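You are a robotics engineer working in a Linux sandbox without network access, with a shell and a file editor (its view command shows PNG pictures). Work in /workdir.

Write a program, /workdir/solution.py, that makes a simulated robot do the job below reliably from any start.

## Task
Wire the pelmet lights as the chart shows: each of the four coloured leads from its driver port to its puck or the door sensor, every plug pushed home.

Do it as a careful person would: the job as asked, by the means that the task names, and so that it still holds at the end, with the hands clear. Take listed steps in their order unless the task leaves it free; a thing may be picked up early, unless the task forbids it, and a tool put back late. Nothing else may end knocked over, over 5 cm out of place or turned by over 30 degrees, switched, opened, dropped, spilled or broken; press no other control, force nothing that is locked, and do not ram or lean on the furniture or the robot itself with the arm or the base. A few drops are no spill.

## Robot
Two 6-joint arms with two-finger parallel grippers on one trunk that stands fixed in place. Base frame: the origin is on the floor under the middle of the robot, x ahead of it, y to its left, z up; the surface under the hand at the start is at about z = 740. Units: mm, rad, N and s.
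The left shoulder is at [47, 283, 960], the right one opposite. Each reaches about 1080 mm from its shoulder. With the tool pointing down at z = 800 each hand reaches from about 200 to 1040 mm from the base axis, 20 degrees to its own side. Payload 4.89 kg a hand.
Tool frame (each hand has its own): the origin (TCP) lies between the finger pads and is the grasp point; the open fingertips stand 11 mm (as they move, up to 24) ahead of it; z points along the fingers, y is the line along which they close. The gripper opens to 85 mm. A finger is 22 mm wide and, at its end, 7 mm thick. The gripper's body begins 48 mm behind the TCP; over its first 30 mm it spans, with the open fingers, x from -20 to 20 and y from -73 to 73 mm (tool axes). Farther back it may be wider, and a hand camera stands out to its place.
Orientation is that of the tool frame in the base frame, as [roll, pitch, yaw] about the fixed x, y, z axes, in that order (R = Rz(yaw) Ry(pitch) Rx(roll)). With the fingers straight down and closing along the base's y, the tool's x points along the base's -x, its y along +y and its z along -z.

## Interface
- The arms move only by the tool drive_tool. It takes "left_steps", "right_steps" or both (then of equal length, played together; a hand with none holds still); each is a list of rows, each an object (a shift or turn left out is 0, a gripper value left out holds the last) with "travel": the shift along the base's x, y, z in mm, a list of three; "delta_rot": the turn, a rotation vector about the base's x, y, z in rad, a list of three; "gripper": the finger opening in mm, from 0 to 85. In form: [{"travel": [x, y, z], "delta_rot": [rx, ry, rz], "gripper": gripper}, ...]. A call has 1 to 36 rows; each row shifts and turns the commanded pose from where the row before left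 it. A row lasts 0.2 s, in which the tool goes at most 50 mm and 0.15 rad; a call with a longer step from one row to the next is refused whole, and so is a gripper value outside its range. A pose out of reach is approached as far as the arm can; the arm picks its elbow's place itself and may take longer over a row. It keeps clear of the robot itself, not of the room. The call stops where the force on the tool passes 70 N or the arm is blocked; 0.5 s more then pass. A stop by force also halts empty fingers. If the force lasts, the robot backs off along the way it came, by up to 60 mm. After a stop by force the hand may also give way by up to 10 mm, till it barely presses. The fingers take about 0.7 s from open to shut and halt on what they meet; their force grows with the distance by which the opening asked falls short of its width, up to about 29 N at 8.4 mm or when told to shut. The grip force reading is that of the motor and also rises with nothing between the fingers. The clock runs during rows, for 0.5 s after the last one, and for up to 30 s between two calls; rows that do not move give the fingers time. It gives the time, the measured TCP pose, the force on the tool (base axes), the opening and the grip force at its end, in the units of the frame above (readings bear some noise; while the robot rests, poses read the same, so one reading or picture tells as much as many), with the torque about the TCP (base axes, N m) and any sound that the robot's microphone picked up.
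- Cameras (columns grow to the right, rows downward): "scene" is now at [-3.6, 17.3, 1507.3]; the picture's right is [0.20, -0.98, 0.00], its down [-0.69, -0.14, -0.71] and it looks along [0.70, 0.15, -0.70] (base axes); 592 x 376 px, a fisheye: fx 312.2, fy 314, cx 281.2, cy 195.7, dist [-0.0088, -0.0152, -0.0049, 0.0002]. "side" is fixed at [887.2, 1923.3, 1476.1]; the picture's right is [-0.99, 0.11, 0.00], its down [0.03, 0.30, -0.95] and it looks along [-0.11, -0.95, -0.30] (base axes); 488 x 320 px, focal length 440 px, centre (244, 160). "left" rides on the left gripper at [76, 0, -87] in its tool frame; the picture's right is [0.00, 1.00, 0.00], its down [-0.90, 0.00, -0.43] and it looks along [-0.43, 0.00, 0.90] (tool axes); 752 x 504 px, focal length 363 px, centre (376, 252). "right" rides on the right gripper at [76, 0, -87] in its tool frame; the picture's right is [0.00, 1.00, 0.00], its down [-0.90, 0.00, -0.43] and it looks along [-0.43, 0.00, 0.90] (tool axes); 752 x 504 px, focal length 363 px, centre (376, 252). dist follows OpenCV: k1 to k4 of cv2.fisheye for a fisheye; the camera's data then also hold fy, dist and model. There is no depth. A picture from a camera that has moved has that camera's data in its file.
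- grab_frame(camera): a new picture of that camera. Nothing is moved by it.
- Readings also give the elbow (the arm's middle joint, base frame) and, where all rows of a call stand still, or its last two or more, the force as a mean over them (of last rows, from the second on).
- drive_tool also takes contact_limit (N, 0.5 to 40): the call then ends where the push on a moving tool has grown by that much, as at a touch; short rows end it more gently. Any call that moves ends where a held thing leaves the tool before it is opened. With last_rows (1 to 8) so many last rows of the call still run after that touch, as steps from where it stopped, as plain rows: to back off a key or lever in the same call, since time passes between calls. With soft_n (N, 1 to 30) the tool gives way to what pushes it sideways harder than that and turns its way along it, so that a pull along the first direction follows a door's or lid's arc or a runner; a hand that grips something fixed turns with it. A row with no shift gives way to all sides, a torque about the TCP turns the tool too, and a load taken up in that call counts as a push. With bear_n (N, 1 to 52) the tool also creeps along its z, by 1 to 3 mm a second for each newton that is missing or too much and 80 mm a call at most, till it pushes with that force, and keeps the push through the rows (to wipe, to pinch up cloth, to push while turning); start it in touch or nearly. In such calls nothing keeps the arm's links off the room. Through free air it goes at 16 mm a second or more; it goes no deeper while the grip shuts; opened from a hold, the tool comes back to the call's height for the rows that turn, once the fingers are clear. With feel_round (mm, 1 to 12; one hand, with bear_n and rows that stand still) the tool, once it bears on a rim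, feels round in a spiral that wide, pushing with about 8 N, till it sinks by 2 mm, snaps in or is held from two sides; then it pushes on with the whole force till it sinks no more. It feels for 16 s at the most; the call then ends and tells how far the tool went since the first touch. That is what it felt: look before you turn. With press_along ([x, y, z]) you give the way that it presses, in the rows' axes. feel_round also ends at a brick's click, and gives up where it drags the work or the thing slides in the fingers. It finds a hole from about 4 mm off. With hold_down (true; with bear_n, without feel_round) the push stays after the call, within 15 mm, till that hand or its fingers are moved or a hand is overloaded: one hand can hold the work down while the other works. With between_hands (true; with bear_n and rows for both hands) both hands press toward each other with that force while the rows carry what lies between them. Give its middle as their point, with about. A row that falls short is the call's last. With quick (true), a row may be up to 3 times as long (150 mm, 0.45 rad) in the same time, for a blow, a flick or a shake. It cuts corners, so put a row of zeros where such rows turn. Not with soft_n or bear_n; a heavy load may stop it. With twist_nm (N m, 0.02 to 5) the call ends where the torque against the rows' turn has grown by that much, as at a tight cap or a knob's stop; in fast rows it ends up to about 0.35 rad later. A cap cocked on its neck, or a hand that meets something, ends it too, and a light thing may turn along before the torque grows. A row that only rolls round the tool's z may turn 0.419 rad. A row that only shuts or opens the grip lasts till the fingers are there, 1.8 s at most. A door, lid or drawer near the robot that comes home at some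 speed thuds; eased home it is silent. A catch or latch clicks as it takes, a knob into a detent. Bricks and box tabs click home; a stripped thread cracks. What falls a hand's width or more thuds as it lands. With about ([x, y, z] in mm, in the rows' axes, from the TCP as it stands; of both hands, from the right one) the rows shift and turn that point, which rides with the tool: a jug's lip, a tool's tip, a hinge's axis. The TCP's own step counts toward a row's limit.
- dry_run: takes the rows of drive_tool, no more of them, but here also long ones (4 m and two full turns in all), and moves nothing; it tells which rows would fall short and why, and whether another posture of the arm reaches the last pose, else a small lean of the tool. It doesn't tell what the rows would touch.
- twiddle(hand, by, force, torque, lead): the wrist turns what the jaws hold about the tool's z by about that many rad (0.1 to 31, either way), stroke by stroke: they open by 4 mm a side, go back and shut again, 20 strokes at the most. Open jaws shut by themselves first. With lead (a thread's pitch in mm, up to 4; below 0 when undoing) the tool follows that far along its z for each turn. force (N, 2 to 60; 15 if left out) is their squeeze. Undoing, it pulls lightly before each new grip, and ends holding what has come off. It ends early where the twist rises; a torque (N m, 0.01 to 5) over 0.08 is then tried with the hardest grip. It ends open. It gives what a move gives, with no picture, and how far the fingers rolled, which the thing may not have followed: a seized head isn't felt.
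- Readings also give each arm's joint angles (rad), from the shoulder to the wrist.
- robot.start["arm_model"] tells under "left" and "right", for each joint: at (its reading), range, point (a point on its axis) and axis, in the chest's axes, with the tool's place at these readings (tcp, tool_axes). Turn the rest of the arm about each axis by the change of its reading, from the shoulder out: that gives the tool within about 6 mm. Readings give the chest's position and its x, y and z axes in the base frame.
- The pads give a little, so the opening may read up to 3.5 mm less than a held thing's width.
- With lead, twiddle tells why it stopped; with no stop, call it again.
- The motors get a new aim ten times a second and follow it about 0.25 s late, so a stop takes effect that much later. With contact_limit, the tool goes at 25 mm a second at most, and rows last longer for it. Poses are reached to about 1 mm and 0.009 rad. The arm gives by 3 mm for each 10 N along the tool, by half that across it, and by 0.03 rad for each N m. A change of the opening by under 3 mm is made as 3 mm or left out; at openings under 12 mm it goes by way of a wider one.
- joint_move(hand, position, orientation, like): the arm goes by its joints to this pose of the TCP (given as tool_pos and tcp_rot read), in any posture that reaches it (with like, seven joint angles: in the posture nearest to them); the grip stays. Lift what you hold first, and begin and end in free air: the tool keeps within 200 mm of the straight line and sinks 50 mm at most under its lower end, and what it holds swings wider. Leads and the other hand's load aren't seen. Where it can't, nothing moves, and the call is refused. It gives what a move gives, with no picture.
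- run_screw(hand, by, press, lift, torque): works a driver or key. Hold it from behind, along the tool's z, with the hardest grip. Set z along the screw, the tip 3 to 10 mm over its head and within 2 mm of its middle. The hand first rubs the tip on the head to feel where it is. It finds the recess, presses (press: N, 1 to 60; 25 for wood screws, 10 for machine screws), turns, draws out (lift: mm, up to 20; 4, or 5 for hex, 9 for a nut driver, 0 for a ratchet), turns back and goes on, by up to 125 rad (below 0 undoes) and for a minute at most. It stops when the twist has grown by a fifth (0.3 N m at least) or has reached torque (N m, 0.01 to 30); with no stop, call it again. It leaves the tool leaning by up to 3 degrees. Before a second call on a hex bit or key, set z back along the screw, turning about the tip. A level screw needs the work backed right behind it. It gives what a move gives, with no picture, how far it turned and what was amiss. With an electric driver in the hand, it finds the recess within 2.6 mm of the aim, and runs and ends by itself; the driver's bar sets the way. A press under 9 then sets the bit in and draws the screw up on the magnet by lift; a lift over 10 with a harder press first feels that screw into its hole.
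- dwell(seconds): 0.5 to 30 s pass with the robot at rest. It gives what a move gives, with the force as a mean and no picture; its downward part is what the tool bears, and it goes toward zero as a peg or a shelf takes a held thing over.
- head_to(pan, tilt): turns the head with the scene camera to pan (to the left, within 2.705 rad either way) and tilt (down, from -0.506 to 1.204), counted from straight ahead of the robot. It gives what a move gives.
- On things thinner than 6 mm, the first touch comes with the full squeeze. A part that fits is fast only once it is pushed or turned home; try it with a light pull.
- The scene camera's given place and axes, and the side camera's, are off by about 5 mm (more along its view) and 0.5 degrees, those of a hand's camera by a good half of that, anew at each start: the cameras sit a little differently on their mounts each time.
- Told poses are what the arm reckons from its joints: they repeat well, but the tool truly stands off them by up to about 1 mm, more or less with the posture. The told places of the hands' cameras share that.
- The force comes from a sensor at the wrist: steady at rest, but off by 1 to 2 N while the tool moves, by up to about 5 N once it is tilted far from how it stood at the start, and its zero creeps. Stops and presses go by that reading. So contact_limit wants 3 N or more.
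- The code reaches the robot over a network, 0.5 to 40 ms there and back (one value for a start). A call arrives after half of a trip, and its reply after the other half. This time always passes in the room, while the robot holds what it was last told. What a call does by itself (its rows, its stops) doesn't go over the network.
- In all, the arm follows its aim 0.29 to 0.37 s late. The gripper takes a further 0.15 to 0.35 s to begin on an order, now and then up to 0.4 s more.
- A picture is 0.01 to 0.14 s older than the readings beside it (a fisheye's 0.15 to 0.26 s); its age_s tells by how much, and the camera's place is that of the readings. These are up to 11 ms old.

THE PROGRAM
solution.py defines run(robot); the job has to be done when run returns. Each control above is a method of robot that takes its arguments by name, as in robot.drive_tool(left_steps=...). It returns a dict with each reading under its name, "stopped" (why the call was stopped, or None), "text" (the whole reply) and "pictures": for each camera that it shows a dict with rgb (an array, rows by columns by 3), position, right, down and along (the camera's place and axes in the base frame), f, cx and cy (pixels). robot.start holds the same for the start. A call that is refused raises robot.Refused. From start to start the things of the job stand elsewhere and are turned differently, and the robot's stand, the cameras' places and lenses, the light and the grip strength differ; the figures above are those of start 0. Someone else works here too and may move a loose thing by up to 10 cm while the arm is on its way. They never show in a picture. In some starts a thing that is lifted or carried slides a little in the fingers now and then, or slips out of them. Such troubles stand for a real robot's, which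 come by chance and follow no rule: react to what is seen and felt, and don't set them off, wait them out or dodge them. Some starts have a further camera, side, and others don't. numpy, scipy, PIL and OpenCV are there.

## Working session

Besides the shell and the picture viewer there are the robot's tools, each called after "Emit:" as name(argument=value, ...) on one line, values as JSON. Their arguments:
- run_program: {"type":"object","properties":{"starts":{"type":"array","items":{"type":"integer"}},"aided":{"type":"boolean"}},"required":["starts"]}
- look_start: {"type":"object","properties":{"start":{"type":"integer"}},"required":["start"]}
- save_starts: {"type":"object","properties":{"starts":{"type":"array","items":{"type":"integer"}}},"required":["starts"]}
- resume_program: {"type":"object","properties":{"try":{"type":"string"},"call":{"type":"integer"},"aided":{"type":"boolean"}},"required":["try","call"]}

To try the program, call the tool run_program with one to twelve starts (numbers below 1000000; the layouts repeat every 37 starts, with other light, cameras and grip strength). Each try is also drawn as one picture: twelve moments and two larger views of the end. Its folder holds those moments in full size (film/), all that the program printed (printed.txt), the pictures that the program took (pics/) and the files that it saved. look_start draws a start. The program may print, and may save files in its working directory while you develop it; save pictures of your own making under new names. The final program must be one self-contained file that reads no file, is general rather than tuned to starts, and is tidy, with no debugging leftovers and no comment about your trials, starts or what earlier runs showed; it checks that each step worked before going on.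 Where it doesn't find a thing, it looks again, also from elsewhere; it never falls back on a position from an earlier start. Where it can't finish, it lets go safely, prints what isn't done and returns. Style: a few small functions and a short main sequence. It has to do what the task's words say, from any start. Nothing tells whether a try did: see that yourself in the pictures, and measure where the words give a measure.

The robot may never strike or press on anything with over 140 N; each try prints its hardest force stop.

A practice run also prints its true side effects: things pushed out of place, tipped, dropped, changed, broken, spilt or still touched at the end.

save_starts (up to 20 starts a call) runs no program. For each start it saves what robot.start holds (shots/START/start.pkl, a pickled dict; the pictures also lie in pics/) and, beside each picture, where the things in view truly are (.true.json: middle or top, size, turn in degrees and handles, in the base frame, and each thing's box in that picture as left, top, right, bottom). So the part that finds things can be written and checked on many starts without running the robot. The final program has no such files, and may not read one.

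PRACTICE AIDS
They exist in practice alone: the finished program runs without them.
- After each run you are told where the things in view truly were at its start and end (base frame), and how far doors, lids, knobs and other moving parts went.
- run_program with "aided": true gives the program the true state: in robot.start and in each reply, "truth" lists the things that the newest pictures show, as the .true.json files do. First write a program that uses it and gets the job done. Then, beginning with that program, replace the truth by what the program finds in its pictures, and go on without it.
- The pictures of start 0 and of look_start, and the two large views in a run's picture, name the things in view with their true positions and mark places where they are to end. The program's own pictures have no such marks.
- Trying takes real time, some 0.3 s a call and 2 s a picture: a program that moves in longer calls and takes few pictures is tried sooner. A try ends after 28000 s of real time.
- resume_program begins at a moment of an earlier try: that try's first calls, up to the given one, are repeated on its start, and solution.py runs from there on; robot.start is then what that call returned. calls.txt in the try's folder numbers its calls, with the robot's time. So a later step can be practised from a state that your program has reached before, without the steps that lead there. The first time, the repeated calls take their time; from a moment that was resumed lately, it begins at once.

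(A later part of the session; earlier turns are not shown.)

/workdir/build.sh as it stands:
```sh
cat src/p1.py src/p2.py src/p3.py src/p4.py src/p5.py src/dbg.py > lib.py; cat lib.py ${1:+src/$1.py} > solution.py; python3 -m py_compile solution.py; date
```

```bash
cd /workdir/src; cat p1*.py p2*.py
```

```text
"""Wires the pelmet lights: four coloured leads, each from its driver port to its puck or the door sensor.

A plug is gripped where it lies with the hand leaning over its cord. A quarter turn of the hand stands it
upright, and it is pushed into its socket from the front of the board. Units: mm, rad, N.
"""
import copy
import itertools

import cv2
import numpy as np
from scipy import ndimage
from scipy.optimize import least_squares
from scipy.spatial import KDTree
from scipy.spatial.transform import Rotation

UP = np.array([0.0, 0.0, 1.0])
TABLE = 740.0
REACH = 803.0

# The board's frame: x towards the chart, y to the left, z up from the table; the origin lies in front of the
# driver's middle, in line with the pucks' sockets.
SOCKETS = {
    "puck 1": (0, 280, 37), "puck 2": (0, 170, 37), "puck 3": (0, -170, 37), "door sensor": (0, -280, 37),
    "port 1": (29, 60, 47), "port 2": (29, 20, 47), "port 3": (29, -20, 47), "door port": (29, -60, 47),
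}
# The board and what stands on it, as boxes: near, far, right, left, top.
FITTINGS = [(-22, 107, -340, 340, 18), (2, 82, -370, 370, 15), (12, 67, -83, 83, 47)]
FITTINGS += [(near, far, y - half, y + half, 37) for y in (280, 170, -170, -280)
             for near, far, half in ((-14, 28, 16), (24, 93, 35))]

# The chart: each lead's left and right socket.
WIRING = {"black": ("port 3", "puck 3"), "green": ("puck 2", "port 2"),
          "blue": ("puck 1", "port 1"), "red": ("door port", "door sensor")}

# The hand camera's place in the tool's frame, and a line of sight that passes clear above the fingers.
CAMERA = np.array([76.0, 0.0, -87.0])
SIGHT = np.array([-0.25, 0.0, 0.968])
FINGER_ROW = 312


class Trouble(Exception):
    """A step did not work."""


def colour_for(socket):
    return next(colour for colour, sockets in WIRING.items() if socket in sockets)


def unit(vector):
    return vector / np.linalg.norm(vector, axis=-1, keepdims=True)


def level(azimuth):
    return np.array([np.cos(azimuth), np.sin(azimuth), 0.0])


def azimuth_of(vector):
    return np.arctan2(vector[1], vector[0]) % (2 * np.pi)


def tool_axes(heading, tilt):
    """The jaws close level; the camera's side faces `heading`, and the fingers point that way by `tilt`."""
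    x = level(heading) * np.cos(tilt) + UP * np.sin(tilt)
    z = level(heading) * np.sin(tilt) - UP * np.cos(tilt)
    return np.stack([x, np.cross(z, x), z], axis=1)


def raised(pose, height):
    return pose[0] + height * UP, pose[1], pose[2]


def hand_points(pose, opening):
    """Points on the outside of the hand and the wrist."""
    z = np.arange(23.5, -240, -4.0)
    beyond = np.interp(-z, (-24, -5, 13, 26, 45, 66, 85, 150, 170), (7.5, 10, 16, 32, 45, 57, 35, 35, 55))
    half = np.interp(-z, (-5, 26, 45, 66, 85, 150, 170), (11, 14, 20, 20, 38, 38, 60))
    local = [np.stack([x * half, side * (opening / 2 + y * beyond), z], axis=1)
             for x in (-1, 0, 1) for side in (-1, 1) for y in (0, 0.5, 1)]
    return pose[0] + np.vstack(local) @ tool_axes(*pose[1:]).T


class View:
    """A hand camera's picture. `mount` corrects the camera's told shift, turn and focal length."""

    def __init__(self, picture, mount, wood=None):
        self.picture, self.rgb = picture, picture["rgb"]
        self.tints = None if wood is None else tints(self.rgb, wood)
        self.free = np.zeros(self.rgb.shape[:2], np.float32)
        self.free[:FINGER_ROW] = 1
        told = np.stack([picture["right"], picture["down"], picture["along"]], axis=1)
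        self.origin = picture["position"] + told @ mount[:3]
        self.axes = told @ Rotation.from_rotvec(mount[3:6]).as_matrix()
        self.focal = picture["f"] * (1 + mount[6])
        self.centre = np.array([picture["cx"], picture["cy"]])

    def pixel(self, points):
        local = (points - self.origin) @ self.axes
        return self.centre + self.focal * local[..., :2] / np.maximum(local[..., 2:], 1.0)

    def at_height(self, point, z):
        """Where the line of sight through `point` has the height z."""
        return self.origin + (point - self.origin) * (z - self.origin[2]) / (point[..., 2:] - self.origin[2])

    def sample(self, image, points):
        """The values of `image` at a grid of points."""
        columns, rows = np.moveaxis(self.pixel(points).astype(np.float32), -1, 0)
        return cv2.remap(image, columns, rows, cv2.INTER_LINEAR)


def grid(middle, half_x, half_y, step):
    """A level grid of points round `middle`."""
    x, y = np.meshgrid(np.arange(-half_x, half_x + step / 2, step), np.arange(-half_y, half_y + step / 2, step),
                       indexing="ij")
    return middle + np.stack([x, y, np.zeros_like(x)], axis=-1)


class Arm:
    """One arm with its camera. A pose is (position, heading, tilt), as in tool_axes."""

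    def __init__(self, robot, name):
        self.robot, self.name = robot, name
        self.side = 1 if name == "left" else -1
        self.reading = robot.start
        self.mount, self.wood = np.zeros(7), None
        self.heard = ""
        self.shoulder = np.add(robot.start["chest position"], robot.start["arm_model"][name]["point"][0])

    def read(self, key):
        return np.array(self.reading[f"{self.name}_{key}"], float)

    @property
    def position(self):
        return self.read("tool_pos")

    @property
    def axes(self):
        return Rotation.from_euler("xyz", self.read("tcp_rot")).as_matrix()

    @property
    def pose(self):
        x, y, z = self.axes.T
        return self.position, np.arctan2(y[0], -y[1]) % (2 * np.pi), np.arctan2(x[2], -z[2])

    def stretch(self, pose):
        """How far the pose puts the forearm's end from the shoulder, and the bearing of the arm."""
        position, heading, tilt = pose
        fingers = tool_axes(heading, tilt)[:, 2]
        wrist = position - 242 * fingers - self.shoulder
        bearing = np.arctan2(wrist[1], wrist[0]) + self.side * np.arcsin(134 / max(np.hypot(*wrist[:2]), 134))
        forearm_end = wrist - 100 * unit(np.cross(fingers, level(bearing + np.pi / 2)))
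        return np.hypot(forearm_end @ level(bearing), forearm_end[2]), bearing

    def reaches(self, pose, spare=5):
        """Whether the pose leaves the elbow bent and the last joint short of its stops."""
        stretch, bearing = self.stretch(pose)
        return stretch < REACH - spare and abs(pose[1] - np.pi - bearing) < 2.5 and abs(pose[1] - np.pi) < 2.8

    def drawn_in(self, pose):
        """The pose, shifted towards the shoulder if it is too far out."""
        position, heading, tilt = pose
        for _ in range(3):
            stretch, bearing = self.stretch((position, heading, tilt))
            position = position - level(bearing) * max(stretch - REACH, 0.0)
        return position, heading, tilt

    def drive(self, rows, **options):
        """Plays rows, and notes what is heard meanwhile."""
        for first in range(0, len(rows), 36):
            try:
                self.reading = self.robot.drive_tool(**{f"{self.name}_steps": rows[first:first + 36]}, **options)
            except self.robot.Refused as refusal:
                raise Trouble(f"a move of the {self.name} hand was refused: {refusal}")
            self.heard += f" {self.reading.get('heard') or ''}"
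            if self.reading["stopped"]:
                raise Trouble(self.reading["stopped"])

    def rows(self, poses, step):
        """Rows that lead through the poses, in lines as straight as the arm's reach allows."""
        rows, start, position, axes = [], np.hstack(self.pose), self.position, self.axes
        for pose in poses:
            change = np.hstack(pose) - start
            count = int(max(np.linalg.norm(change[:3]) / step, np.linalg.norm(change[3:]) / 0.13)) + 1
            for now in start + np.outer(np.arange(1, count + 1) / count, change):
                travel = self.drawn_in((now[:3], *now[3:]))[0] - position
                turn = Rotation.from_matrix(tool_axes(*now[3:]) @ axes.T).as_rotvec()
                parts = int(max(np.linalg.norm(travel) / 49.5, np.linalg.norm(turn) / 0.148)) + 1
                rows += [{"travel": (travel / parts).tolist(), "delta_rot": (turn / parts).tolist()}] * parts
                position, axes = position + travel, tool_axes(*now[3:])
            start = start + change
        return rows

    def move(self, *poses, step=45.0, opening=None):
        """Goes through the poses in free air and comes to rest at the last."""
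        rows = self.rows(poses, step) + [{}]
        if opening is not None:
            rows[0] = {**rows[0], "gripper": float(opening)}
        self.drive(rows)
        if np.linalg.norm(self.position - poses[-1][0]) > 12:
            raise Trouble(f"the {self.name} hand did not get where it was sent")

    def grip(self, opening):
        self.drive([{"gripper": float(opening)}])

    def look(self):
        return View(self.robot.grab_frame(camera=self.name)["pictures"][self.name], self.mount, self.wood)


def look_at(arm, target, distance, heading=np.pi, tilt=0.25, board=None):
    """Takes a picture of `target` from that distance, with the hand turned as nearly so as there is room."""
    changes = itertools.product(np.arange(-1.0, 1.01, 0.1), np.arange(-0.6, 0.61, 0.05))
    for turn, lean in sorted(changes, key=lambda change: np.hypot(change[0], 2 * change[1])):
        axes = tool_axes(heading + turn, tilt + lean)
        pose = (target - axes @ (CAMERA + SIGHT * distance), heading + turn, tilt + lean)
        if abs(pose[2]) < 0.9 and arm.reaches(pose) and (board is None or board.room(pose, 85) > 60):
            arm.move(pose, opening=85)
            return arm.look()
    raise Trouble(f"the {arm.name} hand cannot reach a place to look from")


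def park(arm):
    """Takes a hand up and to its own side, out of the other's way."""
    position, heading, tilt = arm.pose
    rest = np.array([500.0, 520.0 * arm.side, TABLE + 330])
    if np.linalg.norm(position - rest) > 20:
        above = np.array([position[0], position[1], max(position[2], TABLE + 260)])
        arm.move((above, heading, tilt), (rest, np.pi, 0.0))


class Board:
    """The pelmet board, placed by (x, y, z, yaw), with the sockets that hold a plug and those where it is home."""

    def __init__(self, place):
        self.origin, self.yaw = np.array(place[:3], float), place[3]
        self.axes = Rotation.from_euler("z", self.yaw).as_matrix()
        self.filled, self.home = set(), set()

    def world(self, local):
        return self.origin + np.asarray(local, float) @ self.axes.T

    def local(self, world):
        return (world - self.origin) @ self.axes

    def socket(self, name):
        return self.world(SOCKETS[name])

    def clearance(self, points):
        """How far points lie above the table, the board with its fittings and plugs, and the chart."""
        u, v, z = np.moveaxis(self.local(points), -1, 0)
        ground = np.clip((u - 112) * 2.7, 0, 275)
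        plugs = [(x - 7, x + 7, y - 7, y + 7, top + 45) for x, y, top in map(SOCKETS.get, self.filled)]
        for near, far, right, left, top in FITTINGS + plugs:
            ground = np.maximum(ground, top * ((u > near - 2) & (u < far + 2) & (v > right - 2) & (v < left + 2)))
        return z - ground

    def room(self, pose, opening):
        return self.clearance(hand_points(pose, opening)).min()

    def empty(self, colour):
        return [name for name in WIRING[colour] if name not in self.filled]


def dark_spots(view, points, step):
    """The middles of the small dark spots on a light ground, on a level grid of points."""
    grey = view.sample(view.rgb.astype(np.float32).mean(axis=2), points)
    size = int(7.5 / step)
    radius = np.hypot(*np.mgrid[-size:size + 1, -size:size + 1]) * step
    ring = ((radius > 6) & (radius <= 7.5)).astype(np.uint8)
    smooth = cv2.GaussianBlur(grey, (0, 0), 1 / step)
    around = cv2.erode(smooth, ring)
    contrast = (around - smooth) / (around + 20)
    peaks = (contrast > 0.25) & (contrast == ndimage.maximum_filter(contrast, 2 * size))
    spots = []
    for i, j in np.argwhere(peaks[size:-size, size:-size]):
        window = np.s_[i:i + 2 * size + 1, j:j + 2 * size + 1]
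        weight = np.maximum(0.85 * around[i + size, j + size] - grey[window], 0) * (radius < 5.5)
        spots.append(np.tensordot(weight, points[window], 2) / weight.sum())
    return np.reshape(spots, (-1, 3))


def match_board(views):
    """The board whose pattern of sockets fits the dark spots in the views, or None."""
    area = grid(np.array([800.0, 0.0, TABLE + 43]), 260, 620, 1.0)
    seen = [(view, dark_spots(view, area, 1.0)) for view in views]
    layout = np.array(list(SOCKETS.values()), float)
    spots = np.array([np.vstack([view.at_height(found, TABLE + z) for view, found in seen]) for z in layout[:, 2]])
    if spots.shape[1] < 6:
        return None
    best, least = None, 8 * 12.0
    for yaw in np.arange(-0.5, 0.51, 0.02):
        turned = Board((0, 0, 0, yaw)).world(layout)
        votes = spots - turned[:, None]
        misses = np.linalg.norm(votes.reshape(-1, 1, 1, 3) - votes, axis=-1).min(axis=2)
        costs = np.minimum(misses, 12).sum(axis=1)
        k = costs.argmin()
        if costs[k] < least and (misses[k] < 12).sum() >= 6:
            best, least = Board((*votes.reshape(-1, 3)[k], yaw)), costs[k]
    return best


def find_board(arms):
    """Looks for the board, first from where the hands stand and then from other places."""
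    board = match_board([arm.look() for arm in arms])
    for x in (850, 720, 950):
        board = board or match_board([look_at(arm, np.array([x, 190.0 * arm.side, TABLE]), 420, tilt=-0.1)
                                      for arm in arms])
    if board is None:
        raise Trouble("the board was not found")
    return board


def sight_sockets(arm, board):
    """Views the sockets from several sides; returns (picture, socket, pixel) for each one seen."""
    sightings = []
    for y, turn, tilt in ((170, 0.0, 0.2), (200, 1.3, 0.5), (100, 1.0, -0.1), (40, 0.0, -0.5),
                          (100, -1.0, -0.1), (120, -1.3, 0.5)):
        view = look_at(arm, board.world((0, y * arm.side, 43)), 240, np.pi + board.yaw + turn * arm.side, tilt)
        for name in SOCKETS:
            socket = board.socket(name)
            if np.linalg.norm(socket - view.origin) < 380:
                spots = dark_spots(view, grid(socket, 20, 20, 0.33), 0.33)
                if len(spots) == 1:
                    sightings.append((view.picture, name, view.pixel(spots[0])))
    park(arm)
    return sightings


def calibrate(arms, board):
    """Finds the board's exact place together with how each hand's camera really sits."""
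    sightings = [sight_sockets(arm, board) for arm in arms]
    log('sightings', [len(s) for s in sightings])
    if min(map(len, sightings)) < 12:
        raise Trouble("too few sockets were seen")
    spread = np.tile([3, 3, 3, 0.006, 0.006, 0.006, 0.005], 2)

    def errors(guess):
        placed, mounts = Board(guess[:4]), (guess[4:] * spread).reshape(2, 7)
        return np.concatenate([View(picture, mount).pixel(placed.socket(name)) - pixel
                               for mount, seen in zip(mounts, sightings) for picture, name, pixel in seen]
                              + [guess[4:]])

    fit = least_squares(errors, np.r_[board.origin, board.yaw, np.zeros(14)], loss="soft_l1", x_scale="jac")
    log('residual', float(np.median(np.abs(fit.fun))))
    if np.median(np.abs(fit.fun)) > 1.5:
        raise Trouble("the sockets seen do not fit the board")
    for arm, mount in zip(arms, (fit.x[4:] * spread).reshape(2, 7)):
        arm.mount = mount
    return Board(fit.x[:4])


def learn_wood(arm, board):
    """Notes the colour that the table has in this hand's camera."""
    view = look_at(arm, board.world((-70, 270 * arm.side, 0)), 370, np.pi + board.yaw)
    table = grid(board.world((-110, 270 * arm.side, 0)), 70, 200, 4)
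    arm.wood = np.median(view.sample(view.rgb, table), axis=(0, 1))
    park(arm)
```

```bash
cd /workdir/src; cat p3.py p4.py
```

```text
def ramp(value, width):
    return np.clip(0.5 + value / width, 0, 1)


def tints(rgb, wood):
    """For each lead, how much each pixel looks like it; colours are taken relative to the table's wood."""
    smooth = cv2.GaussianBlur(rgb.astype(np.float32), (0, 0), 0.7)
    r, g, b = np.moveaxis(np.log((smooth + 8) / (wood + 8)).astype(np.float32), -1, 0)
    maps = {"red": ramp(r - g - 0.42, 0.5),
            "green": ramp(g - r - 0.48, 0.5) * ramp(g - b + 0.25, 0.3),
            "blue": ramp(b - g - 0.55, 0.4) * ramp(g - r - 0.25, 0.3)}
    coloured = cv2.dilate(np.maximum.reduce(list(maps.values())), np.ones((3, 3)))
    dark = ramp(0.8 * np.minimum(b - r - 0.3, 0.2) - np.maximum(r, -1.15) - 0.75, 0.5)
    sheen = ramp(b - r - 0.36, 0.12) * ramp(-r - 0.3, 0.3) * cv2.morphologyEx(dark, cv2.MORPH_CLOSE, np.ones((11, 11)))
    return {**maps, "black": np.maximum(dark, sheen) * (1 - coloured)}


def plug_outline():
    """Points just inside (+1) and outside (-1) a plug's outline: (along, across, bulge, margin, sign)."""
    half = [(along, across, 0, 0, sign) for along in (-10, -5, 0, 5, 10)
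            for across, sign in ((2, 1), (4.8, 1), (7.3, -1), (9, -1))]
    half += [(13.5, across, bulge, -1.4 * sign, sign) for across, bulge in ((2, 5.6), (4, 4.4)) for sign in (1, -1)]
    half += [(along, across, 0, 0, sign) for along in (-17, -21) for across, sign in ((2, 1), (5.3, -1))]
    half += [(along, across, 0, 0, sign) for along in (-27, -33) for across, sign in ((0.3, 1), (4, -1))]
    half += [(13.5, 2, 6, margin, -1) for margin in (5, 9, 13)]
    return np.vstack([half, np.multiply(half, (1, -1, 1, 1, 1))]).T


OUTLINE = plug_outline()


def plug_match(view, colour, middles, axes):
    """How well plugs with these barrel middles and pin directions fit the view, from 0 to 1."""
    along, across, bulge, margin, sign = OUTLINE[..., None]
    sight = unit(middles - view.origin)
    sideways = unit(np.cross(axes, sight))
    forward = np.cross(sight, sideways)
    end_on = np.abs(np.sum(axes * sight, axis=1))[:, None, None]
    points = (middles[:, None] + along * axes[:, None] + across * sideways[:, None]
              + (bulge * end_on + margin) * forward[:, None])
    values = view.sample(view.free, points) * (view.sample(view.tints[colour], points) - 0.5)
    return values[:, sign[:, 0] > 0].mean(axis=1) - values[:, sign[:, 0] < 0].mean(axis=1)


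class Plug:
    """A plug: its barrel's middle, the way its pin points, and how well it fits the pictures."""

    def __init__(self, colour, middle, axis, match=0.0):
        self.colour, self.middle, self.axis, self.match = colour, middle, unit(axis), match

    def fitted(self, views):
        """The plug near this one that best fits the views, found by an ever narrower random search."""
        random = np.random.default_rng(0)
        mean, spread = np.r_[self.middle, self.axis], np.diag(np.repeat([3.0, 0.15], 3) ** 2)
        for _ in range(14):
            middles, axes = np.hsplit(random.multivariate_normal(mean, spread, 300), 2)
            axes = unit(axes)
            matches = np.mean([plug_match(view, self.colour, middles, axes) for view in views], axis=0)
            best = np.hstack([middles, axes])[np.argsort(0.1 * np.abs(axes[:, 2]) - matches)[:40]]
            mean, spread = best.mean(axis=0), 0.3 * spread + 0.8 * np.cov(best.T)
        match = min(plug_match(view, self.colour, mean[None, :3], unit(mean[None, 3:]))[0] for view in views)
        return Plug(self.colour, mean[:3], mean[3:], match)


def find_plugs(views, colour, area):
    """The plugs of one colour that all the views show over a level grid of points, the clearest first."""
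    first = views[0]
    thick = cv2.GaussianBlur(first.sample(first.tints[colour] * first.free, area), (0, 0), 3.0)
    peaks = np.argwhere((thick > 0.58) & (thick == ndimage.maximum_filter(thick, 21)))
    heights, azimuths, slopes = (part.ravel() for part in np.meshgrid(
        TABLE + np.arange(6, 110, 4), np.arange(0, 2 * np.pi, 0.2), (0.0, -0.6, -1.5)))
    axes = unit(np.stack([np.cos(azimuths), np.sin(azimuths), slopes], axis=1))
    plugs = []
    for i, j in peaks:
        middles = first.at_height(area[i, j], heights[:, None])
        matches = sum(plug_match(view, colour, middles, axes) for view in views)
        starts = {np.argmax(matches), np.argmax(matches * (slopes == 0))}
        plug = max((Plug(colour, middles[k], axes[k]).fitted(views) for k in starts), key=lambda plug: plug.match)
        if plug.match > 0.55:
            plugs.append(plug)
    return plugs


def distinct(plugs):
    """The plugs, the clearest first, without those that were found twice."""
    plugs = sorted(plugs, key=lambda plug: -plug.match)
    return [plug for k, plug in enumerate(plugs)
            if all(other.colour != plug.colour or np.linalg.norm(plug.middle - other.middle) > 18 for other in plugs[:k])]


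def lead_at(views, colour, points):
    """Whether all the views show that lead at each of a grid of points."""
    return np.min([view.sample(view.tints[colour] * view.free, points) for view in views], axis=0) > 0.35


def cord_stretches(views, board, colour, middle):
    """Straight stretches of a lead round `middle`, as (point, level direction)."""
    layers = [grid(np.r_[middle[:2], TABLE + z], 150, 150, 2.0) for z in np.arange(2, 150, 2.5)]
    points = np.vstack([layer[lead_at(views, colour, layer)] for layer in layers])
    points = points[board.clearance(points) > 0]
    stretches = []
    for point in points[np.unique((points // 8), axis=0, return_index=True)[1]]:
        near = points[np.linalg.norm(points - point, axis=1) < 13]
        if len(near) >= 12:
            spreads, ways = np.linalg.eigh(np.cov(near[:, :2].T))
            if spreads[1] > max(25, 4 * spreads[0]):
                stretches.append((near.mean(axis=0), np.r_[ways[:, 1], 0.0]))
    return stretches


def height_in_socket(view, board, name):
    """How far the plug in a socket stands above its seat, or None if none is seen there."""
    gaps = np.arange(-3.0, 12.0, 0.25)
    middles = board.socket(name) + np.outer(gaps + BARREL, UP)
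    matches = plug_match(view, colour_for(name), middles, np.tile(-UP, (len(gaps), 1)))
    log('   seat', name, float(gaps[matches.argmax()]), float(matches.max()))
    return gaps[matches.argmax()] if matches.max() > 0.4 else None

LEAN = np.pi / 6
UPRIGHT = LEAN - np.pi / 2
HOLD = np.array([-1.0, 0.0, 24.25])
BARREL = 13.5
PIN = {"red": 14.0, "green": 9.0, "blue": 9.0, "black": 9.0}
GRASP_OPENING, PINCH_OPENING = 22, 18
PINCH_HEIGHT = TABLE + 24.5
LANE, SPAN = -125.0, 228.0
THINNEST, THICKEST = 9.0, 14.5
PECKS = [(u, 0) for u in (0, 2, -2, 4, -4, 6, -6, 8, -8)] + [(u, v) for u in (1, -1, 3, -3) for v in (2, -2)]


def grasp_pose(plug, lean=LEAN):
    heading, tilt = azimuth_of(plug.axis), lean + np.arcsin(plug.axis[2])
    return plug.middle - tool_axes(heading, tilt) @ HOLD, heading, tilt


def upright_pose(board, local, turn=0.0):
    """The pose in which the held plug stands upright with its barrel's end at this place on the board."""
    heading = np.pi + board.yaw + turn
    return board.world(local) + BARREL * UP - tool_axes(heading, UPRIGHT) @ HOLD, heading, UPRIGHT


def socket_pose(board, name, offset=(0, 0, 0)):
    return upright_pose(board, np.add(SOCKETS[name], offset))


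def lying(board, colour, u, v, way):
    """A plug that lies on the table along the board and points to the left (way 1) or to the right (-1)."""
    return Plug(colour, np.r_[board.world((u, v, 0))[:2], TABLE + 6], way * board.axes[:, 1])


def trailing(board, colour, anchor, u, way):
    """The free plug of a lead that arches out of the socket `anchor`, as it comes to rest by itself."""
    x, y, _ = SOCKETS[anchor]
    v = y + way * np.sqrt(SPAN ** 2 - (u - x) ** 2)
    heading = board.yaw + np.arctan2(v - y, u - x) + way * 0.45
    return Plug(colour, lying(board, colour, u, v, way).middle, level(heading))


def press(arm, depth):
    """Sends the hand slowly down; its springiness turns what is blocked into about 1.5 N a millimetre."""
    count = int(abs(depth) / 2) + 1
    arm.drive([{"travel": [0.0, 0.0, -depth / count]}] * count)


def take(arm, pose, opening, thinnest):
    """Comes down on the pose and grips something that is at least that thick, and no thicker than a plug."""
    arm.move(arm.drawn_in(raised(pose, max(TABLE + 230 - pose[0][2], 60))), opening=opening)
    arm.move(arm.drawn_in(raised(pose, 60)), raised(pose, 12))
    arm.move(pose, step=6)
    snap(arm, 'down')
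    if arm.position[2] > pose[0][2] + 3.0:
        raise Trouble("the fingers came down on something")
    arm.grip(0)
    log('  grip', float(arm.read('opening')), arm.position - pose[0], arm.read('ft_force'))
    if not thinnest < arm.read("opening") < THICKEST:
        raise Trouble("the grip missed")


def set_down(arm, pose):
    arm.move(arm.drawn_in(raised(pose, 50)), step=25)
    arm.move(raised(pose, 2), step=15)
    arm.grip(GRASP_OPENING)
    arm.move(arm.drawn_in(raised(pose, 120)), step=25)


def bear(arm, zero, force):
    """Presses down, or eases off, till the hand bears that force or a plug clicks."""
    for _ in range(3):
        missing = force - (arm.read("ft_force")[2] - zero)
        if abs(missing) < 2 or (missing > 0 and "snap" in arm.heard):
            return
        press(arm, missing / 1.6)
        log('    bear', force, float(arm.position[2]), arm.read('ft_force')[2] - zero, arm.heard)


def push_home(arm, board, name, zero, forces):
    """Pushes the gripped plug, and rocks it about its pin in case it leans, till it clicks."""
    for force in forces:
        bear(arm, zero, force)
        for turn in (-0.06, -0.06, 0.18, 0.06, -0.12):
            if "snap" not in arm.heard:
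                count = round(abs(turn) / 0.03)
                arm.drive([{"delta_rot": (board.axes[:, 1] * turn / count).tolist()}] * count,
                          about=(board.socket(name) - arm.position).tolist())
                log('    rock', turn, float(arm.position[2]), arm.read('ft_force')[2] - zero, arm.heard)
    bear(arm, zero, 0)


def peck(arm, pose, depth):
    """Presses down from the pose; returns the force that was read in free air."""
    arm.move(pose, step=10)
    arm.heard, zero = "", arm.read("ft_force")[2]
    press(arm, depth)
    return zero


def feel_top(arm, pose):
    """Lowers the held plug from the pose till it touches; returns the hand's height there."""
    zero = peck(arm, pose, 4)
    for _ in range(8):
        press(arm, 3)
        if arm.read("ft_force")[2] - zero > 6:
            top = arm.position[2]
            log('  top', float(top - pose[0][2] + 14), arm.read('ft_force')[2] - zero)
            press(arm, -9)
            return top
    raise Trouble("the plug did not touch the socket")


def enter_socket(arm, board, name):
    """Feels the socket's top beside its hole, then tries spots till the pin sinks below that, and pushes."""
    colour = colour_for(name)
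    if arm.read("opening") < THINNEST:
        raise Trouble(f"the {colour} plug slipped out of the fingers")
    top = feel_top(arm, socket_pose(board, name, (0, 7, PIN[colour] + 14)))
    height = top + 3.5 - socket_pose(board, name)[0][2]
    for u, v in PECKS:
        zero = peck(arm, socket_pose(board, name, (u, v, height)), 10)
        log('  peck', u, v, float(arm.position[2] - top), arm.read('ft_force'))
        if arm.position[2] < top - 1.5:
            push_home(arm, board, name, zero, [18])
            log('  sunk', float(arm.position[2] - top), 'snap' in arm.heard)
            if "snap" in arm.heard or arm.position[2] > top - 16:
                return
            break
        press(arm, -10)
    snap(arm, 'nohole')
    raise Trouble(f"the {colour} plug did not find the hole of {name}")


def push_by_collar(arm, board, name):
    """Grips a plug that stands in its socket by the collar, behind its barrel, where it can be pushed harder."""
    arm.move(socket_pose(board, name, (6, 0, 27)), step=10)
    arm.heard, zero = "", arm.read("ft_force")[2]
    arm.grip(0)
    log('  collar', float(arm.read('opening')))
    if arm.read("opening") > 2:
        push_home(arm, board, name, zero, [22] if name in board.home else [24, 34, 46])


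def stand_back(board, name, aside=0.0):
    """A pose in front of a socket from which the hand's camera sees the plug in it."""
    return socket_pose(board, name, (-110, aside, 55))


def release(arm, board, name):
    """Lets go of the plug in a socket, notes whether it has clicked, and backs away."""
    if "snap" in arm.heard:
        board.home.add(name)
    arm.grip(GRASP_OPENING)
    position, heading, tilt = arm.pose
    arm.move((position + board.axes @ (-40, 0, 15), heading, tilt), step=15)


def make_sure(arm, board, name):
    """Looks whether a socket holds its plug, and pushes that on if it has not clicked or stands proud."""
    board.filled.discard(name)
    for aside in (0, 30, -30):
        arm.move(stand_back(board, name, aside), opening=GRASP_OPENING)
        view = arm.look()
        keep('seat', [view], arm, name)
        gap = height_in_socket(view, board, name)
        if gap is not None:
            board.filled.add(name)
            if name in board.home and gap < 3.3:
                return
            push_by_collar(arm, board, name)
            release(arm, board, name)
    board.home &= board.filled


def plug_in(arm, board, job):
    """Picks the job's plug up and pushes it home. If that fails, the plug is laid down again."""
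    front = upright_pose(board, (-70, SOCKETS[job.socket][1], 85))
    grasp = job.grasp(arm, 0)
    take(arm, grasp, GRASP_OPENING, THINNEST)
    try:
        arm.move(*map(arm.drawn_in, [raised(grasp, 45)] + job.path()), front, step=20)
        enter_socket(arm, board, job.socket)
    except Trouble:
        if arm.read("opening") > THINNEST:
            arm.move(raised(arm.pose, 40), front, step=20)
            set_down(arm, arm.drawn_in(job.resting_pose() or grasp))
        raise
    release(arm, board, job.socket)
    make_sure(arm, board, job.socket)
```

```bash
cd /workdir/src; cat p5.py dbg.py; cat ../ed.py ../t10.py ../odd.py ../drag.py
```

```text
def is_loose(board, plug):
    """Whether this is neither a plug that stands in a socket, nor the cord above one, nor the black door sensor."""
    u, v, _ = board.local(plug.middle)
    sensor = plug.colour == "black" and 22 < u < 82 and abs(v + 280) < 22
    return not sensor and board.clearance(plug.middle) > -14 and all(
        np.linalg.norm((plug.middle - board.socket(name))[:2]) > 16 for name in board.filled)


def settled(plug):
    """The plug, put to rest on the table if it lies so within what the cameras can tell."""
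    slope = plug.axis[2] if plug.axis[2] < -0.1 else 0.0
    height = TABLE + 6 - BARREL * slope
    if plug.middle[2] < height + 3.5 and -0.4 < plug.axis[2] < 0.17:
        return Plug(plug.colour, np.r_[plug.middle[:2], height], np.r_[plug.axis[:2], slope], plug.match)
    return plug


def survey(arms, board, u, turn):
    """Each hand views its half of the table twice; returns the pairs of views and the loose plugs in them."""
    pairs, plugs = [], []
    for arm in arms:
        middle = board.world((u, 250 * arm.side, 6))
        heading = np.pi + board.yaw + turn * arm.side
        pairs.append([look_at(arm, middle, 380, heading, tilt, board) for tilt in (0.25, -0.15)])
        keep('survey', pairs[-1], arm)
        park(arm)
        for colour in filter(board.empty, WIRING):
            plugs += find_plugs(pairs[-1], colour, grid(middle, 190, 350, 1.0))
    return pairs, [settled(plug) for plug in distinct(plugs) if is_loose(board, plug)]


def close_views(arm, board, target):
    return [look_at(arm, target, 320, np.pi + board.yaw + turn * arm.side, tilt, board)
            for turn, tilt in ((0.0, -0.4), (0.9, -0.3), (0.0, 0.2))][::-1]


def crowding(views, board, colour, pose, opening):
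    """How much of the other loose leads lies where the fingertips would close."""
    x, y, z = np.mgrid[-13:14:2, -opening / 2 - 10:opening / 2 + 11:2, -10:27:2].reshape(3, 14, -1)
    points = pose[0] + np.stack([x, y, z], axis=-1) @ tool_axes(*pose[1:]).T
    return sum(np.sum(lead_at(views, other, points) & (points[..., 2] > TABLE))
               for other in WIRING if other != colour and board.empty(other))


def lead_pieces(pairs, board, colour):
    """The unbroken pieces of a lead that the survey shows on the table, each as an array of points."""
    area = board.world(grid(np.array([-60.0, 0.0, 3.0]), 140, 600, 1.0))
    halves = [view.sample(view.tints[colour] * view.free, area) * (side * board.local(area)[..., 1] > -15)
              for (view, _), side in zip(pairs, (1, -1))]
    seen = (np.maximum(*halves) > 0.3) & (board.clearance(area) > 0)
    count, labels, stats, _ = cv2.connectedComponentsWithStats(seen.astype(np.uint8))
    return [area[labels == k] for k in range(1, count) if stats[k, cv2.CC_STAT_AREA] > 40]


def snag(plug, pieces):
    """How far from the plug another lead lies over its cord. The farther, the likelier it is dragged along."""
    rest = [piece for piece in pieces[plug.colour] if np.linalg.norm(piece - plug.middle, axis=1).min() > 10]
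    others = [piece for colour in pieces if colour != plug.colour for piece in pieces[colour]]
    if not rest or not others:
        return 0.0
    points = np.vstack(rest)
    touching = points[KDTree(np.vstack(others)).query(points)[0] < 5]
    return np.linalg.norm(touching - plug.middle, axis=1).max(initial=0.0)


def loose_end(board, colour, pieces):
    """Stands in for a plug that is nowhere to be seen: the foremost bit of its cord, if that is."""
    if not pieces:
        return []
    points = max(pieces, key=len)
    end = points[board.local(points)[:, 0].argmin()]
    near = points[np.linalg.norm(points - end, axis=1) < 40]
    return [Plug(colour, end + 3 * UP, end - near.mean(axis=0))]


class Job:
    """A loose plug and its socket. Of a loose lead, a plug that points to the left gets the left socket."""

    def __init__(self, board, plug):
        self.board, self.plug, empty = board, plug, board.empty(plug.colour)
        self.first = len(empty) == 2
        self.socket = empty[int(self.first and plug.axis @ board.axes[:, 1] < 0)]
        self.way = 1 if self.socket == WIRING[plug.colour][0] else -1

    def path(self):
        """Poses that peel a loose lead off the table and lay it out again beside the socket."""
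        (u, start, _), end = self.board.local(self.plug.middle), SOCKETS[self.socket][1]
        u = np.clip(u, LANE, -80)
        stations = [(u, start, 150, 180), (u, start, 200, 280),
                    (LANE, end, 215, 280), (LANE, end, 70, 180), (LANE, end, -10, 95)]
        return [upright_pose(self.board, (u, v - self.way * back, z), -self.way * np.pi / 2)
                for u, v, back, z in stations if self.first]

    def grasp(self, arm, spare=5):
        """The pose in which this hand takes the plug, leaning less at the end of its reach; None if it cannot."""
        if arm.reaches(socket_pose(self.board, self.socket)) and all(
                arm.reaches(pose, -30) for pose in self.path()):
            for less in (0.0, 0.05, 0.1, 0.15):
                pose = grasp_pose(self.plug, LEAN - less)
                if arm.reaches(pose, spare) and self.board.room(pose, GRASP_OPENING) > 0:
                    return pose
        return None

    def hand(self, arms, spare=5):
        """The hand that can most easily pick up the plug and take it to the socket, if there is one."""
        ends = grasp_pose(self.plug), socket_pose(self.board, self.socket)
        return min((arm for arm in arms if self.grasp(arm, spare)), default=None,
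                   key=lambda arm: max(arm.stretch(pose)[0] for pose in ends))

    def awkwardness(self, arms, pairs, opening=GRASP_OPENING, spare=5):
        """0 if the plug can be picked up at once; more if it is crowded by other leads or hard to reach."""
        arm, usual = self.hand(arms, spare), grasp_pose(self.plug)
        crowd = max(crowding(pair, self.board, self.plug.colour, usual, opening) for pair in pairs)
        return min(crowd, 200) + (80 * (usual[2] - self.grasp(arm, spare)[2]) if arm else 300)

    def sequel(self):
        """The job that is expected to follow when this is a lead's first plug."""
        board = copy.deepcopy(self.board)
        board.filled.add(self.socket)
        return Job(board, trailing(board, self.plug.colour, self.socket, LANE + 30, -self.way))

    def resting_pose(self):
        """Where the plug of a loose lead is laid down if it does not go in."""
        v = SOCKETS[self.socket][1] + 50 * self.way
        return grasp_pose(lying(self.board, self.plug.colour, LANE, v, self.way)) if self.first else None

    def spots(self):
        """Places to which the plug could be moved."""
        colour, lanes = self.plug.colour, np.arange(-160, -69, 10)
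        if not self.first:
            return [trailing(self.board, colour, WIRING[colour][self.way > 0], u, self.way) for u in lanes]
        places = np.clip(self.board.local(self.plug.middle)[1] + self.way * np.arange(20, 200, 30), -500, 500)
        return [lying(self.board, colour, u, v, self.way) for u in lanes[::2] for v in places]


def best_pinch(arm, board, views, plug):
    """A pose from which the fingers can pinch the plug from above, else its cord; None if there is no room."""
    cord = [(point, way) for point, way in cord_stretches(views, board, plug.colour, plug.middle)
            if np.linalg.norm(point - plug.middle) > 38]
    best, least = None, np.inf
    for point, way in [(plug.middle, plug.axis)] * (plug.match > 0) + cord:
        heading = np.pi / 2 + (azimuth_of(way) - np.pi / 2) % np.pi
        pose = np.r_[point[:2], max(point[2] + 14.5, PINCH_HEIGHT)], heading, 0.0
        cost = np.linalg.norm(point - plug.middle)
        if cost < least and arm.reaches(pose) and board.room(pose, PINCH_OPENING) > 0:
            cost += 5 * crowding(views, board, plug.colour, pose, PINCH_OPENING)
            if cost < least:
                best, least = pose, cost
    log('  pinch', best and board.local(best[0]), float(least))
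    return best


def carried(pinch, plug, spot):
    """Where the pinching hand has to go to take the plug to the spot."""
    turn = (azimuth_of(spot.axis) - azimuth_of(plug.axis) + np.pi) % (2 * np.pi) - np.pi
    turn = np.clip(turn, -1.8, 1.8)
    position = spot.middle + Rotation.from_euler("z", turn).apply(pinch[0] - plug.middle)
    return np.r_[position[:2], max(position[2], PINCH_HEIGHT)], pinch[1] + turn, 0.0


def lay_clear(arm, arms, job, pinch, pairs):
    """Moves a plug that cannot be picked up where it lies to a place where it can."""
    board, plug, (position, heading, _) = job.board, job.plug, pinch
    plans = []
    for spot in job.spots():
        shift = np.linalg.norm(spot.middle - plug.middle)
        cost = 0.1 * shift + 3 * max(25 - shift, 0) + 0.2 * abs(board.local(spot.middle)[0] - LANE)
        cost += Job(board, spot).awkwardness(arms, pairs, 50, 20)
        for half_turns in (0, -1, 1):
            pinch = position, heading + half_turns * np.pi, 0.0
            goal = carried(pinch, plug, spot)
            if arm.reaches(pinch) and arm.reaches(goal):
                plans.append((cost + abs(pinch[1] + goal[1] - 2 * np.pi), pinch, goal, spot))
    if not plans:
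        raise Trouble(f"the {arm.name} hand cannot take the {plug.colour} plug to a clear place")
    cost, pinch, goal, spot = min(plans, key=lambda plan: plan[0])
    log('  lay', spot, float(cost))
    take(arm, pinch, PINCH_OPENING, 1.0)
    arm.move(arm.drawn_in(raised(pinch, 50)), step=20)
    set_down(arm, goal)


def rake(arm, board, plug):
    """Draws a lead towards the table's front, with the shut fingertips pressed on its cord."""
    stroke = board.axes[:, 0] * -min(board.local(plug.middle)[0] - LANE + 25, 60)
    for back in range(0, 13, 2):
        start = plug.middle - 50 * level(azimuth_of(plug.axis)) + board.axes @ (-back, 0, 19.5)
        poses = [(start + stroke * part, np.pi + board.yaw, 0.0) for part in np.linspace(0, 1, 5)]
        if all(arm.reaches(pose) and board.room(pose, 0) > 0 for pose in poses):
            log('  RAKE', board.local(start))
            arm.move(arm.drawn_in(raised(poses[0], 200)), opening=0)
            arm.move(raised(poses[0], 35))
            top = feel_top(arm, raised(poses[0], 15))
            peck(arm, raised(poses[0], top + 3 - start[2]), 7)
            arm.drive([{"travel": (stroke / 15).tolist()}] * 15)
            press(arm, -10)
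            return
    raise Trouble(f"there is no room to get at the {plug.colour} lead")


def work_on(arms, job, pairs, tries):
    """Looks closely at the job's plug; plugs it in, or first moves it to where it can be picked up."""
    board, above = job.board, (job.plug.middle + 20 * UP, np.pi, 0.0)
    arm = job.hand(arms) or min(arms, key=lambda arm: arm.stretch(above)[0])
    views = close_views(arm, board, job.plug.middle)
    keep('close', views, arm, job.plug)
    if job.plug.match > 0:
        job = Job(board, settled(job.plug.fitted(views)))
        log(' close', arm.name, job.plug, 'awk', int(job.awkwardness([arm], [views], spare=0)), 'room', float(board.room(grasp_pose(job.plug), GRASP_OPENING)), [a.stretch(grasp_pose(job.plug))[0] for a in arms])
        if job.plug.match < 0.45:
            raise Trouble(f"the {job.plug.colour} plug is no longer where it was seen")
        if job.awkwardness([arm], [views], spare=0) < (5, 30, 250)[tries % 3]:
            plug_in(arm, board, job)
            return
    pinch = best_pinch(arm, board, views, job.plug)
    if pinch and tries % 3 < 2:
        lay_clear(arm, arms, job, pinch, pairs)
    else:
        rake(arm, board, job.plug)


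def find_work(arms, board):
    """Views the table, from elsewhere too if the plug that is due is not seen; returns views, plugs and cords."""
    begun = [colour for colour in WIRING if len(board.empty(colour)) == 1]
    for u, turn in ((-60, 0.0), (60, 0.0), (-110, 0.6)):
        pairs, plugs = survey(arms, board, u, turn)
        log('T%d' % arms[1].reading['time'], plugs)
        pieces = {colour: lead_pieces(pairs, board, colour) for colour in filter(board.empty, WIRING)}
        if any(plug.colour in begun or not begun for plug in plugs):
            return pairs, plugs, pieces
    return pairs, plugs + [end for colour in begun or pieces for end in loose_end(board, colour, pieces[colour])], pieces


def choose_job(arms, board, pairs, plugs, pieces, tries):
    """Picks a plug: first that of a half-wired lead, else one of a lead that lies free and on top."""
    def cost(job):
        cost = 400 * (tries[job.socket] // 3) + job.awkwardness(arms, pairs)
        if job.first:
            sequel = job.sequel()
            cost += 1000 + 2 * snag(job.plug, pieces)
            cost += 0.15 * sequel.awkwardness(arms, pairs, 70) + 300 * (sequel.hand(arms, 25) is None)
            log('    opt', job.plug, job.socket, job.awkwardness(arms, pairs), sequel.awkwardness(arms, pairs, 70), sequel.hand(arms, 25) is None, int(snag(job.plug, pieces)))
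        return cost

    if not plugs:
        raise Trouble("no loose plug was found")
    return min((Job(board, plug) for plug in plugs), key=cost)


def let_go(arms):
    for arm in arms:
        if arm.read("opening") < GRASP_OPENING - 3:
            arm.grip(GRASP_OPENING)
        park(arm)


def inspect(arms, board):
    """Looks at every socket once more, each hand on its own side."""
    for arm in arms:
        names = sorted((name for name in SOCKETS if SOCKETS[name][1] * arm.side > 0), key=lambda name: -abs(SOCKETS[name][1]))
        arm.move(raised(stand_back(board, names[0]), 120))
        for name in names:
            make_sure(arm, board, name)
        park(arm)


def wire(arms, board):
    """Works on one plug after the other, looking at the table anew each time."""
    tries = dict.fromkeys(SOCKETS, 0)
    for _ in range(30):
        try:
            let_go(arms)
            if len(board.filled) == len(SOCKETS):
                inspect(arms, board)
            if len(board.filled) == len(SOCKETS):
                return
            pairs, plugs, pieces = find_work(arms, board)
            job = choose_job(arms, board, pairs, plugs, pieces, tries)
            log('JOB', job.plug.colour, job.socket, 'first' if job.first else 'second')
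            tries[job.socket] += 1
            work_on(arms, job, pairs, tries[job.socket] - 1)
        except Trouble as trouble:
            print("Setback:", trouble)


def set_up(arms):
    """Finds the board and gets to know the cameras; returns None if that keeps failing."""
    for _ in range(3):
        try:
            board = find_board(arms)
            let_go(arms)
            board = calibrate(arms, board)
            DBG.update(arms=arms, board=board)
            for arm in arms:
                learn_wood(arm, board)
            return board
        except Trouble as trouble:
            print("Setback:", trouble)
    return None


def finish(arms, home):
    """Takes the hands clear and tells what is not done."""
    for arm in arms:
        try:
            let_go([arm])
        except Trouble as trouble:
            print("Setback:", trouble)
    for name in sorted(set(SOCKETS) - home):
        print(f"Not done: no {colour_for(name)} plug has clicked home in {name}.")
    print(f"{len(home)} of {len(SOCKETS)} plugs are home.")


def run(robot):
    arms = [Arm(robot, "left"), Arm(robot, "right")]
    board = set_up(arms)
    if board:
        wire(arms, board)
    finish(arms, board.home if board else set())

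import pickle, time, sys, os
np.set_printoptions(precision=1,suppress=True,linewidth=200)
DBG={'n':0,'board':None,'robot':None}
def fmt(x):
    if isinstance(x,Plug):
        l=DBG['board'].local(x.middle) if x.middle[2]>500 else x.middle
        return '%s(%.1f,%.1f,%.1f az%.0f p%.0f m%.2f)'%(x.colour,*l,np.degrees(azimuth_of(x.axis)),np.degrees(np.arcsin(x.axis[2])),x.match)
    if isinstance(x,list): return '['+' '.join(map(fmt,x))+']'
    if isinstance(x,float): return '%.2f'%x
    return str(x).strip()
LOG=open('log.txt','w',buffering=1) if os.getcwd()!='/workdir' else sys.stdout
import builtins
def log(*a): builtins.print(*map(fmt,a),file=LOG)
def print(*a): log(*a); builtins.print(*[str(x)[:150] for x in a][:4])
def summary(arms,board):
    print('filled',len(board.filled),'missing',set(SOCKETS)-board.home)
    for a in arms:
        v=look_at(a,board.world((10,150*a.side,70)),380,np.pi,-0.6); keep('final',[v],a); park(a)
def snap(arm,tag,cams=None):
    DBG['n']+=1
    for c in cams or (arm.name,):
        cv2.imwrite('s%03d_%s_%s.jpg'%(DBG['n'],tag,c),arm.robot.grab_frame(camera=c)['pictures'][c]['rgb'][...,::-1])
def truth(reply):
    b=DBG['board']; return [(t['name'].split()[0],b.local(np.array(t['centre'])).round(0),t.get('yaw'),t.get('tilt')) for t in reply.get('truth') or [] if t['name'].endswith('plug')]
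def tlog(robot,tag,colours,cams=('scene',)):
    for c in cams:
        r=robot.grab_frame(camera=c); DBG['n']+=1
        cv2.imwrite('s%03d_%s_%s.jpg'%(DBG['n'],tag,c),r['pictures'][c]['rgb'][...,::-1])
        log('   true',tag,*['%s%s y%s t%s'%t for t in truth(r) if t[0] in colours])
def _look(self):
    r=self.robot.grab_frame(camera=self.name); DBG['truth']=r.get('truth')
    return View(r['pictures'][self.name],self.mount,self.wood)
Arm.look=_look
def keep(tag,views,arm,extra=None):
    DBG['n']+=1
    pickle.dump({'truth':DBG.get('truth'),'pics':[v.picture for v in views],'mounts':[a.mount for a in DBG['arms']],'woods':[a.wood for a in DBG['arms']],'arm':arm.name,'position':arm.position,'axes':arm.axes,'board':np.r_[DBG['board'].origin,DBG['board'].yaw],'filled':set(DBG['board'].filled),'extra':extra.__dict__ if hasattr(extra,'__dict__') else extra},open('k%03d_%s.pkl'%(DBG['n'],tag),'wb'))
    for i,v in enumerate(views): cv2.imwrite('s%03d_%s_%d.jpg'%(DBG['n'],tag,i),v.rgb[...,::-1])
_move=Arm.move
def _dmove(self,*poses,**k):
    p0=self.pose
    try: return _move(self,*poses,**k)
    except Trouble:
        print('MOVE FAILED',self.name,'from',np.hstack(p0),'via',[np.hstack(p) for p in poses],[self.reaches(p) for p in poses],'at',np.hstack(self.pose),self.read('joint angles'),self.read('ft_force'),self.reading['stopped'],[l for l in self.reading['text'].split('\n') if l.split(':')[0] not in self.reading]); raise
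Arm.move=_dmove
def resume(robot,run,k=0):
    import glob
    d=pickle.load(open(sorted(glob.glob('/workdir/runs/%s/k*.pkl'%run))[k],'rb'))
    s0=pickle.load(open('/workdir/shots/0/start.pkl','rb'))
    for key in('arm_model','chest position'): robot.start.setdefault(key,s0[key])
    arms=[Arm(robot,'left'),Arm(robot,'right')]; DBG['arms']=arms
    for a,m,w in zip(arms,d['mounts'],d['woods']): a.mount,a.wood=m,w
    DBG['board']=Board(d['board']); DBG['board'].filled=set(d['filled']); DBG['board'].home=set(d['filled'])
    return arms,DBG['board']
def sub(path,a,b):
    s=open(path).read(); assert s.count(a)==1,(path,a,s.count(a)); open(path,'w').write(s.replace(a,b))
def swap(path,start,end,new):
    s=open(path).read(); i=s.index(start); j=s.index(end,i) if end else len(s); open(path,'w').write(s[:i]+new+s[j:])
p1,p2,p3,p4,p5=['src/p%d.py'%i for i in range(1,6)]
from t9 import *
import lib,builtins
from mont import mont
lib.log=lambda *a:None
class R: start=pickle.load(open('shots/0/start.pkl','rb'))
arms=[Arm(R,'left'),Arm(R,'right')]; ims=[];lab=[]
for lay,rs in firsts().items():
    b,pairs,plugs=load(rs[0]); DBG['board']=b; s=''; big=False; marks=[]
    while plugs:
        pieces={c:lead_pieces(pairs,b,c) for c in filter(b.empty,WIRING)}
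        j=choose_job(arms,b,pairs,plugs,pieces,dict.fromkeys(SOCKETS,0)); sn=snag(j.plug,pieces); aw=j.awkwardness(arms,pairs)
        s+=' %s%s'%(j.plug.colour[:3],'L' if j.way>0 else 'R')+(' sn%d'%sn if sn else '')+(' aw%d'%aw if aw else '')+(' SEQ' if j.sequel().hand(arms,25) is None else '')+','
        big|=sn>0; marks.append(b.local(j.plug.middle))
        b.filled|=set(WIRING[j.plug.colour]); plugs=[p for p in plugs if p.colour!=j.plug.colour]
    if 'sn' in s or 'aw' in s or 'SEQ' in s: builtins.print(lay,s)
    if big:
        im=np.hstack([p[0].sample(p[0].rgb,grid(b.world((-90,290*sd,3)),110,290,1.0))[::-1,::-1,::-1] for p,sd in zip(pairs,(1,-1))]).copy()
        for k,m in enumerate(marks): cv2.putText(im,str(k+1),(int(580-m[1])-5,int(20-m[0])-10),0,0.7,(255,255,255),2)
        ims.append(im); lab.append(str(lay))
mont(ims,2,'viz/a.png',0.68,lab)
import sys,re,subprocess
for run in sys.argv[1:]:
    out=subprocess.run(['python3','brief.py',run],capture_output=True,text=True).stdout
    cur=''
    for l in out.split('\n'):
        if l.startswith('=='): cur=l[3:].replace('_start',':'); continue
        l=l.replace(' <8 of 8 plugs are home.>','')
        l=re.sub(r'( =-?[\d.]+/[\d.]+){8}$','',l)
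        s=re.search(r' s(-?[\d.]+)/([\d.]+)',l); t=re.search(r' t(-?[\d.]+)',l)
        odd=l.count('p(')>3 or '<' in l or 'b34' in l or 'LAY' in l or 'RAKE' in l or (s and (abs(float(s[1]))>4 or float(s[2])<0.33)) or (t and abs(float(t[1]))>2.8) or l.count('=')>2
        if odd: print(cur,l.replace(' b18','').replace(' r r r r r',' R')[:330])
import glob,re,sys,numpy as np
def plugs(l): return [(c,float(u),float(v),float(a)) for c,u,v,a in re.findall(r'(\w+)\((-?[\d.]+),(-?[\d.]+),[\d.-]+ az(\d+)',l)]
n=0;rows=[]
for f in sorted(sum([glob.glob('runs/%s_*/log.txt'%r) for r in sys.argv[1:]],[])):
    L=open(f).read().split('\n'); T=[i for i,l in enumerate(L) if re.match(r'T\d',l)]
    for k,(a,b) in enumerate(zip(T,T[1:])):
        seg=L[a:b]; job=[l for l in seg if l.startswith('JOB')]
        if not job or 'first' not in job[0] or any('INJECT' in l for l in seg) or not any(l.startswith('peck') for l in seg): continue
        col=job[0].split()[1]; n+=1; A,B=plugs(L[a]),plugs(L[b]); worst=(0,'')
        for c,u,v,az in A:
            if c==col: continue
            d=min([np.hypot(u-q[1],v-q[2]) for q in B if q[0]==c] or [999])
            worst=max(worst,(d,c))
        me=plugs([l for l in seg if l.startswith('close')][0])[0]
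        top=[l.split()[-1] for l in seg if l.startswith('opt '+col)][0]
        rows.append((worst[0],f[5:-8].replace('_start',':'),k,col,me[1:3],worst[1],top))
d=np.array([r[0] for r in rows]); print(n,[(t,int((d>t).sum())) for t in (5,20,50,100,200)])
for r in sorted(rows,key=lambda r:-r[0]):
    if r[0]>30: print(int(r[0]),*r[1:])
```

```bash
cd /workdir; sh build.sh; cp -r src old/src_run030; grep -c INJECT solution.py
```

```text
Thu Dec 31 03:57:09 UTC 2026
0
```

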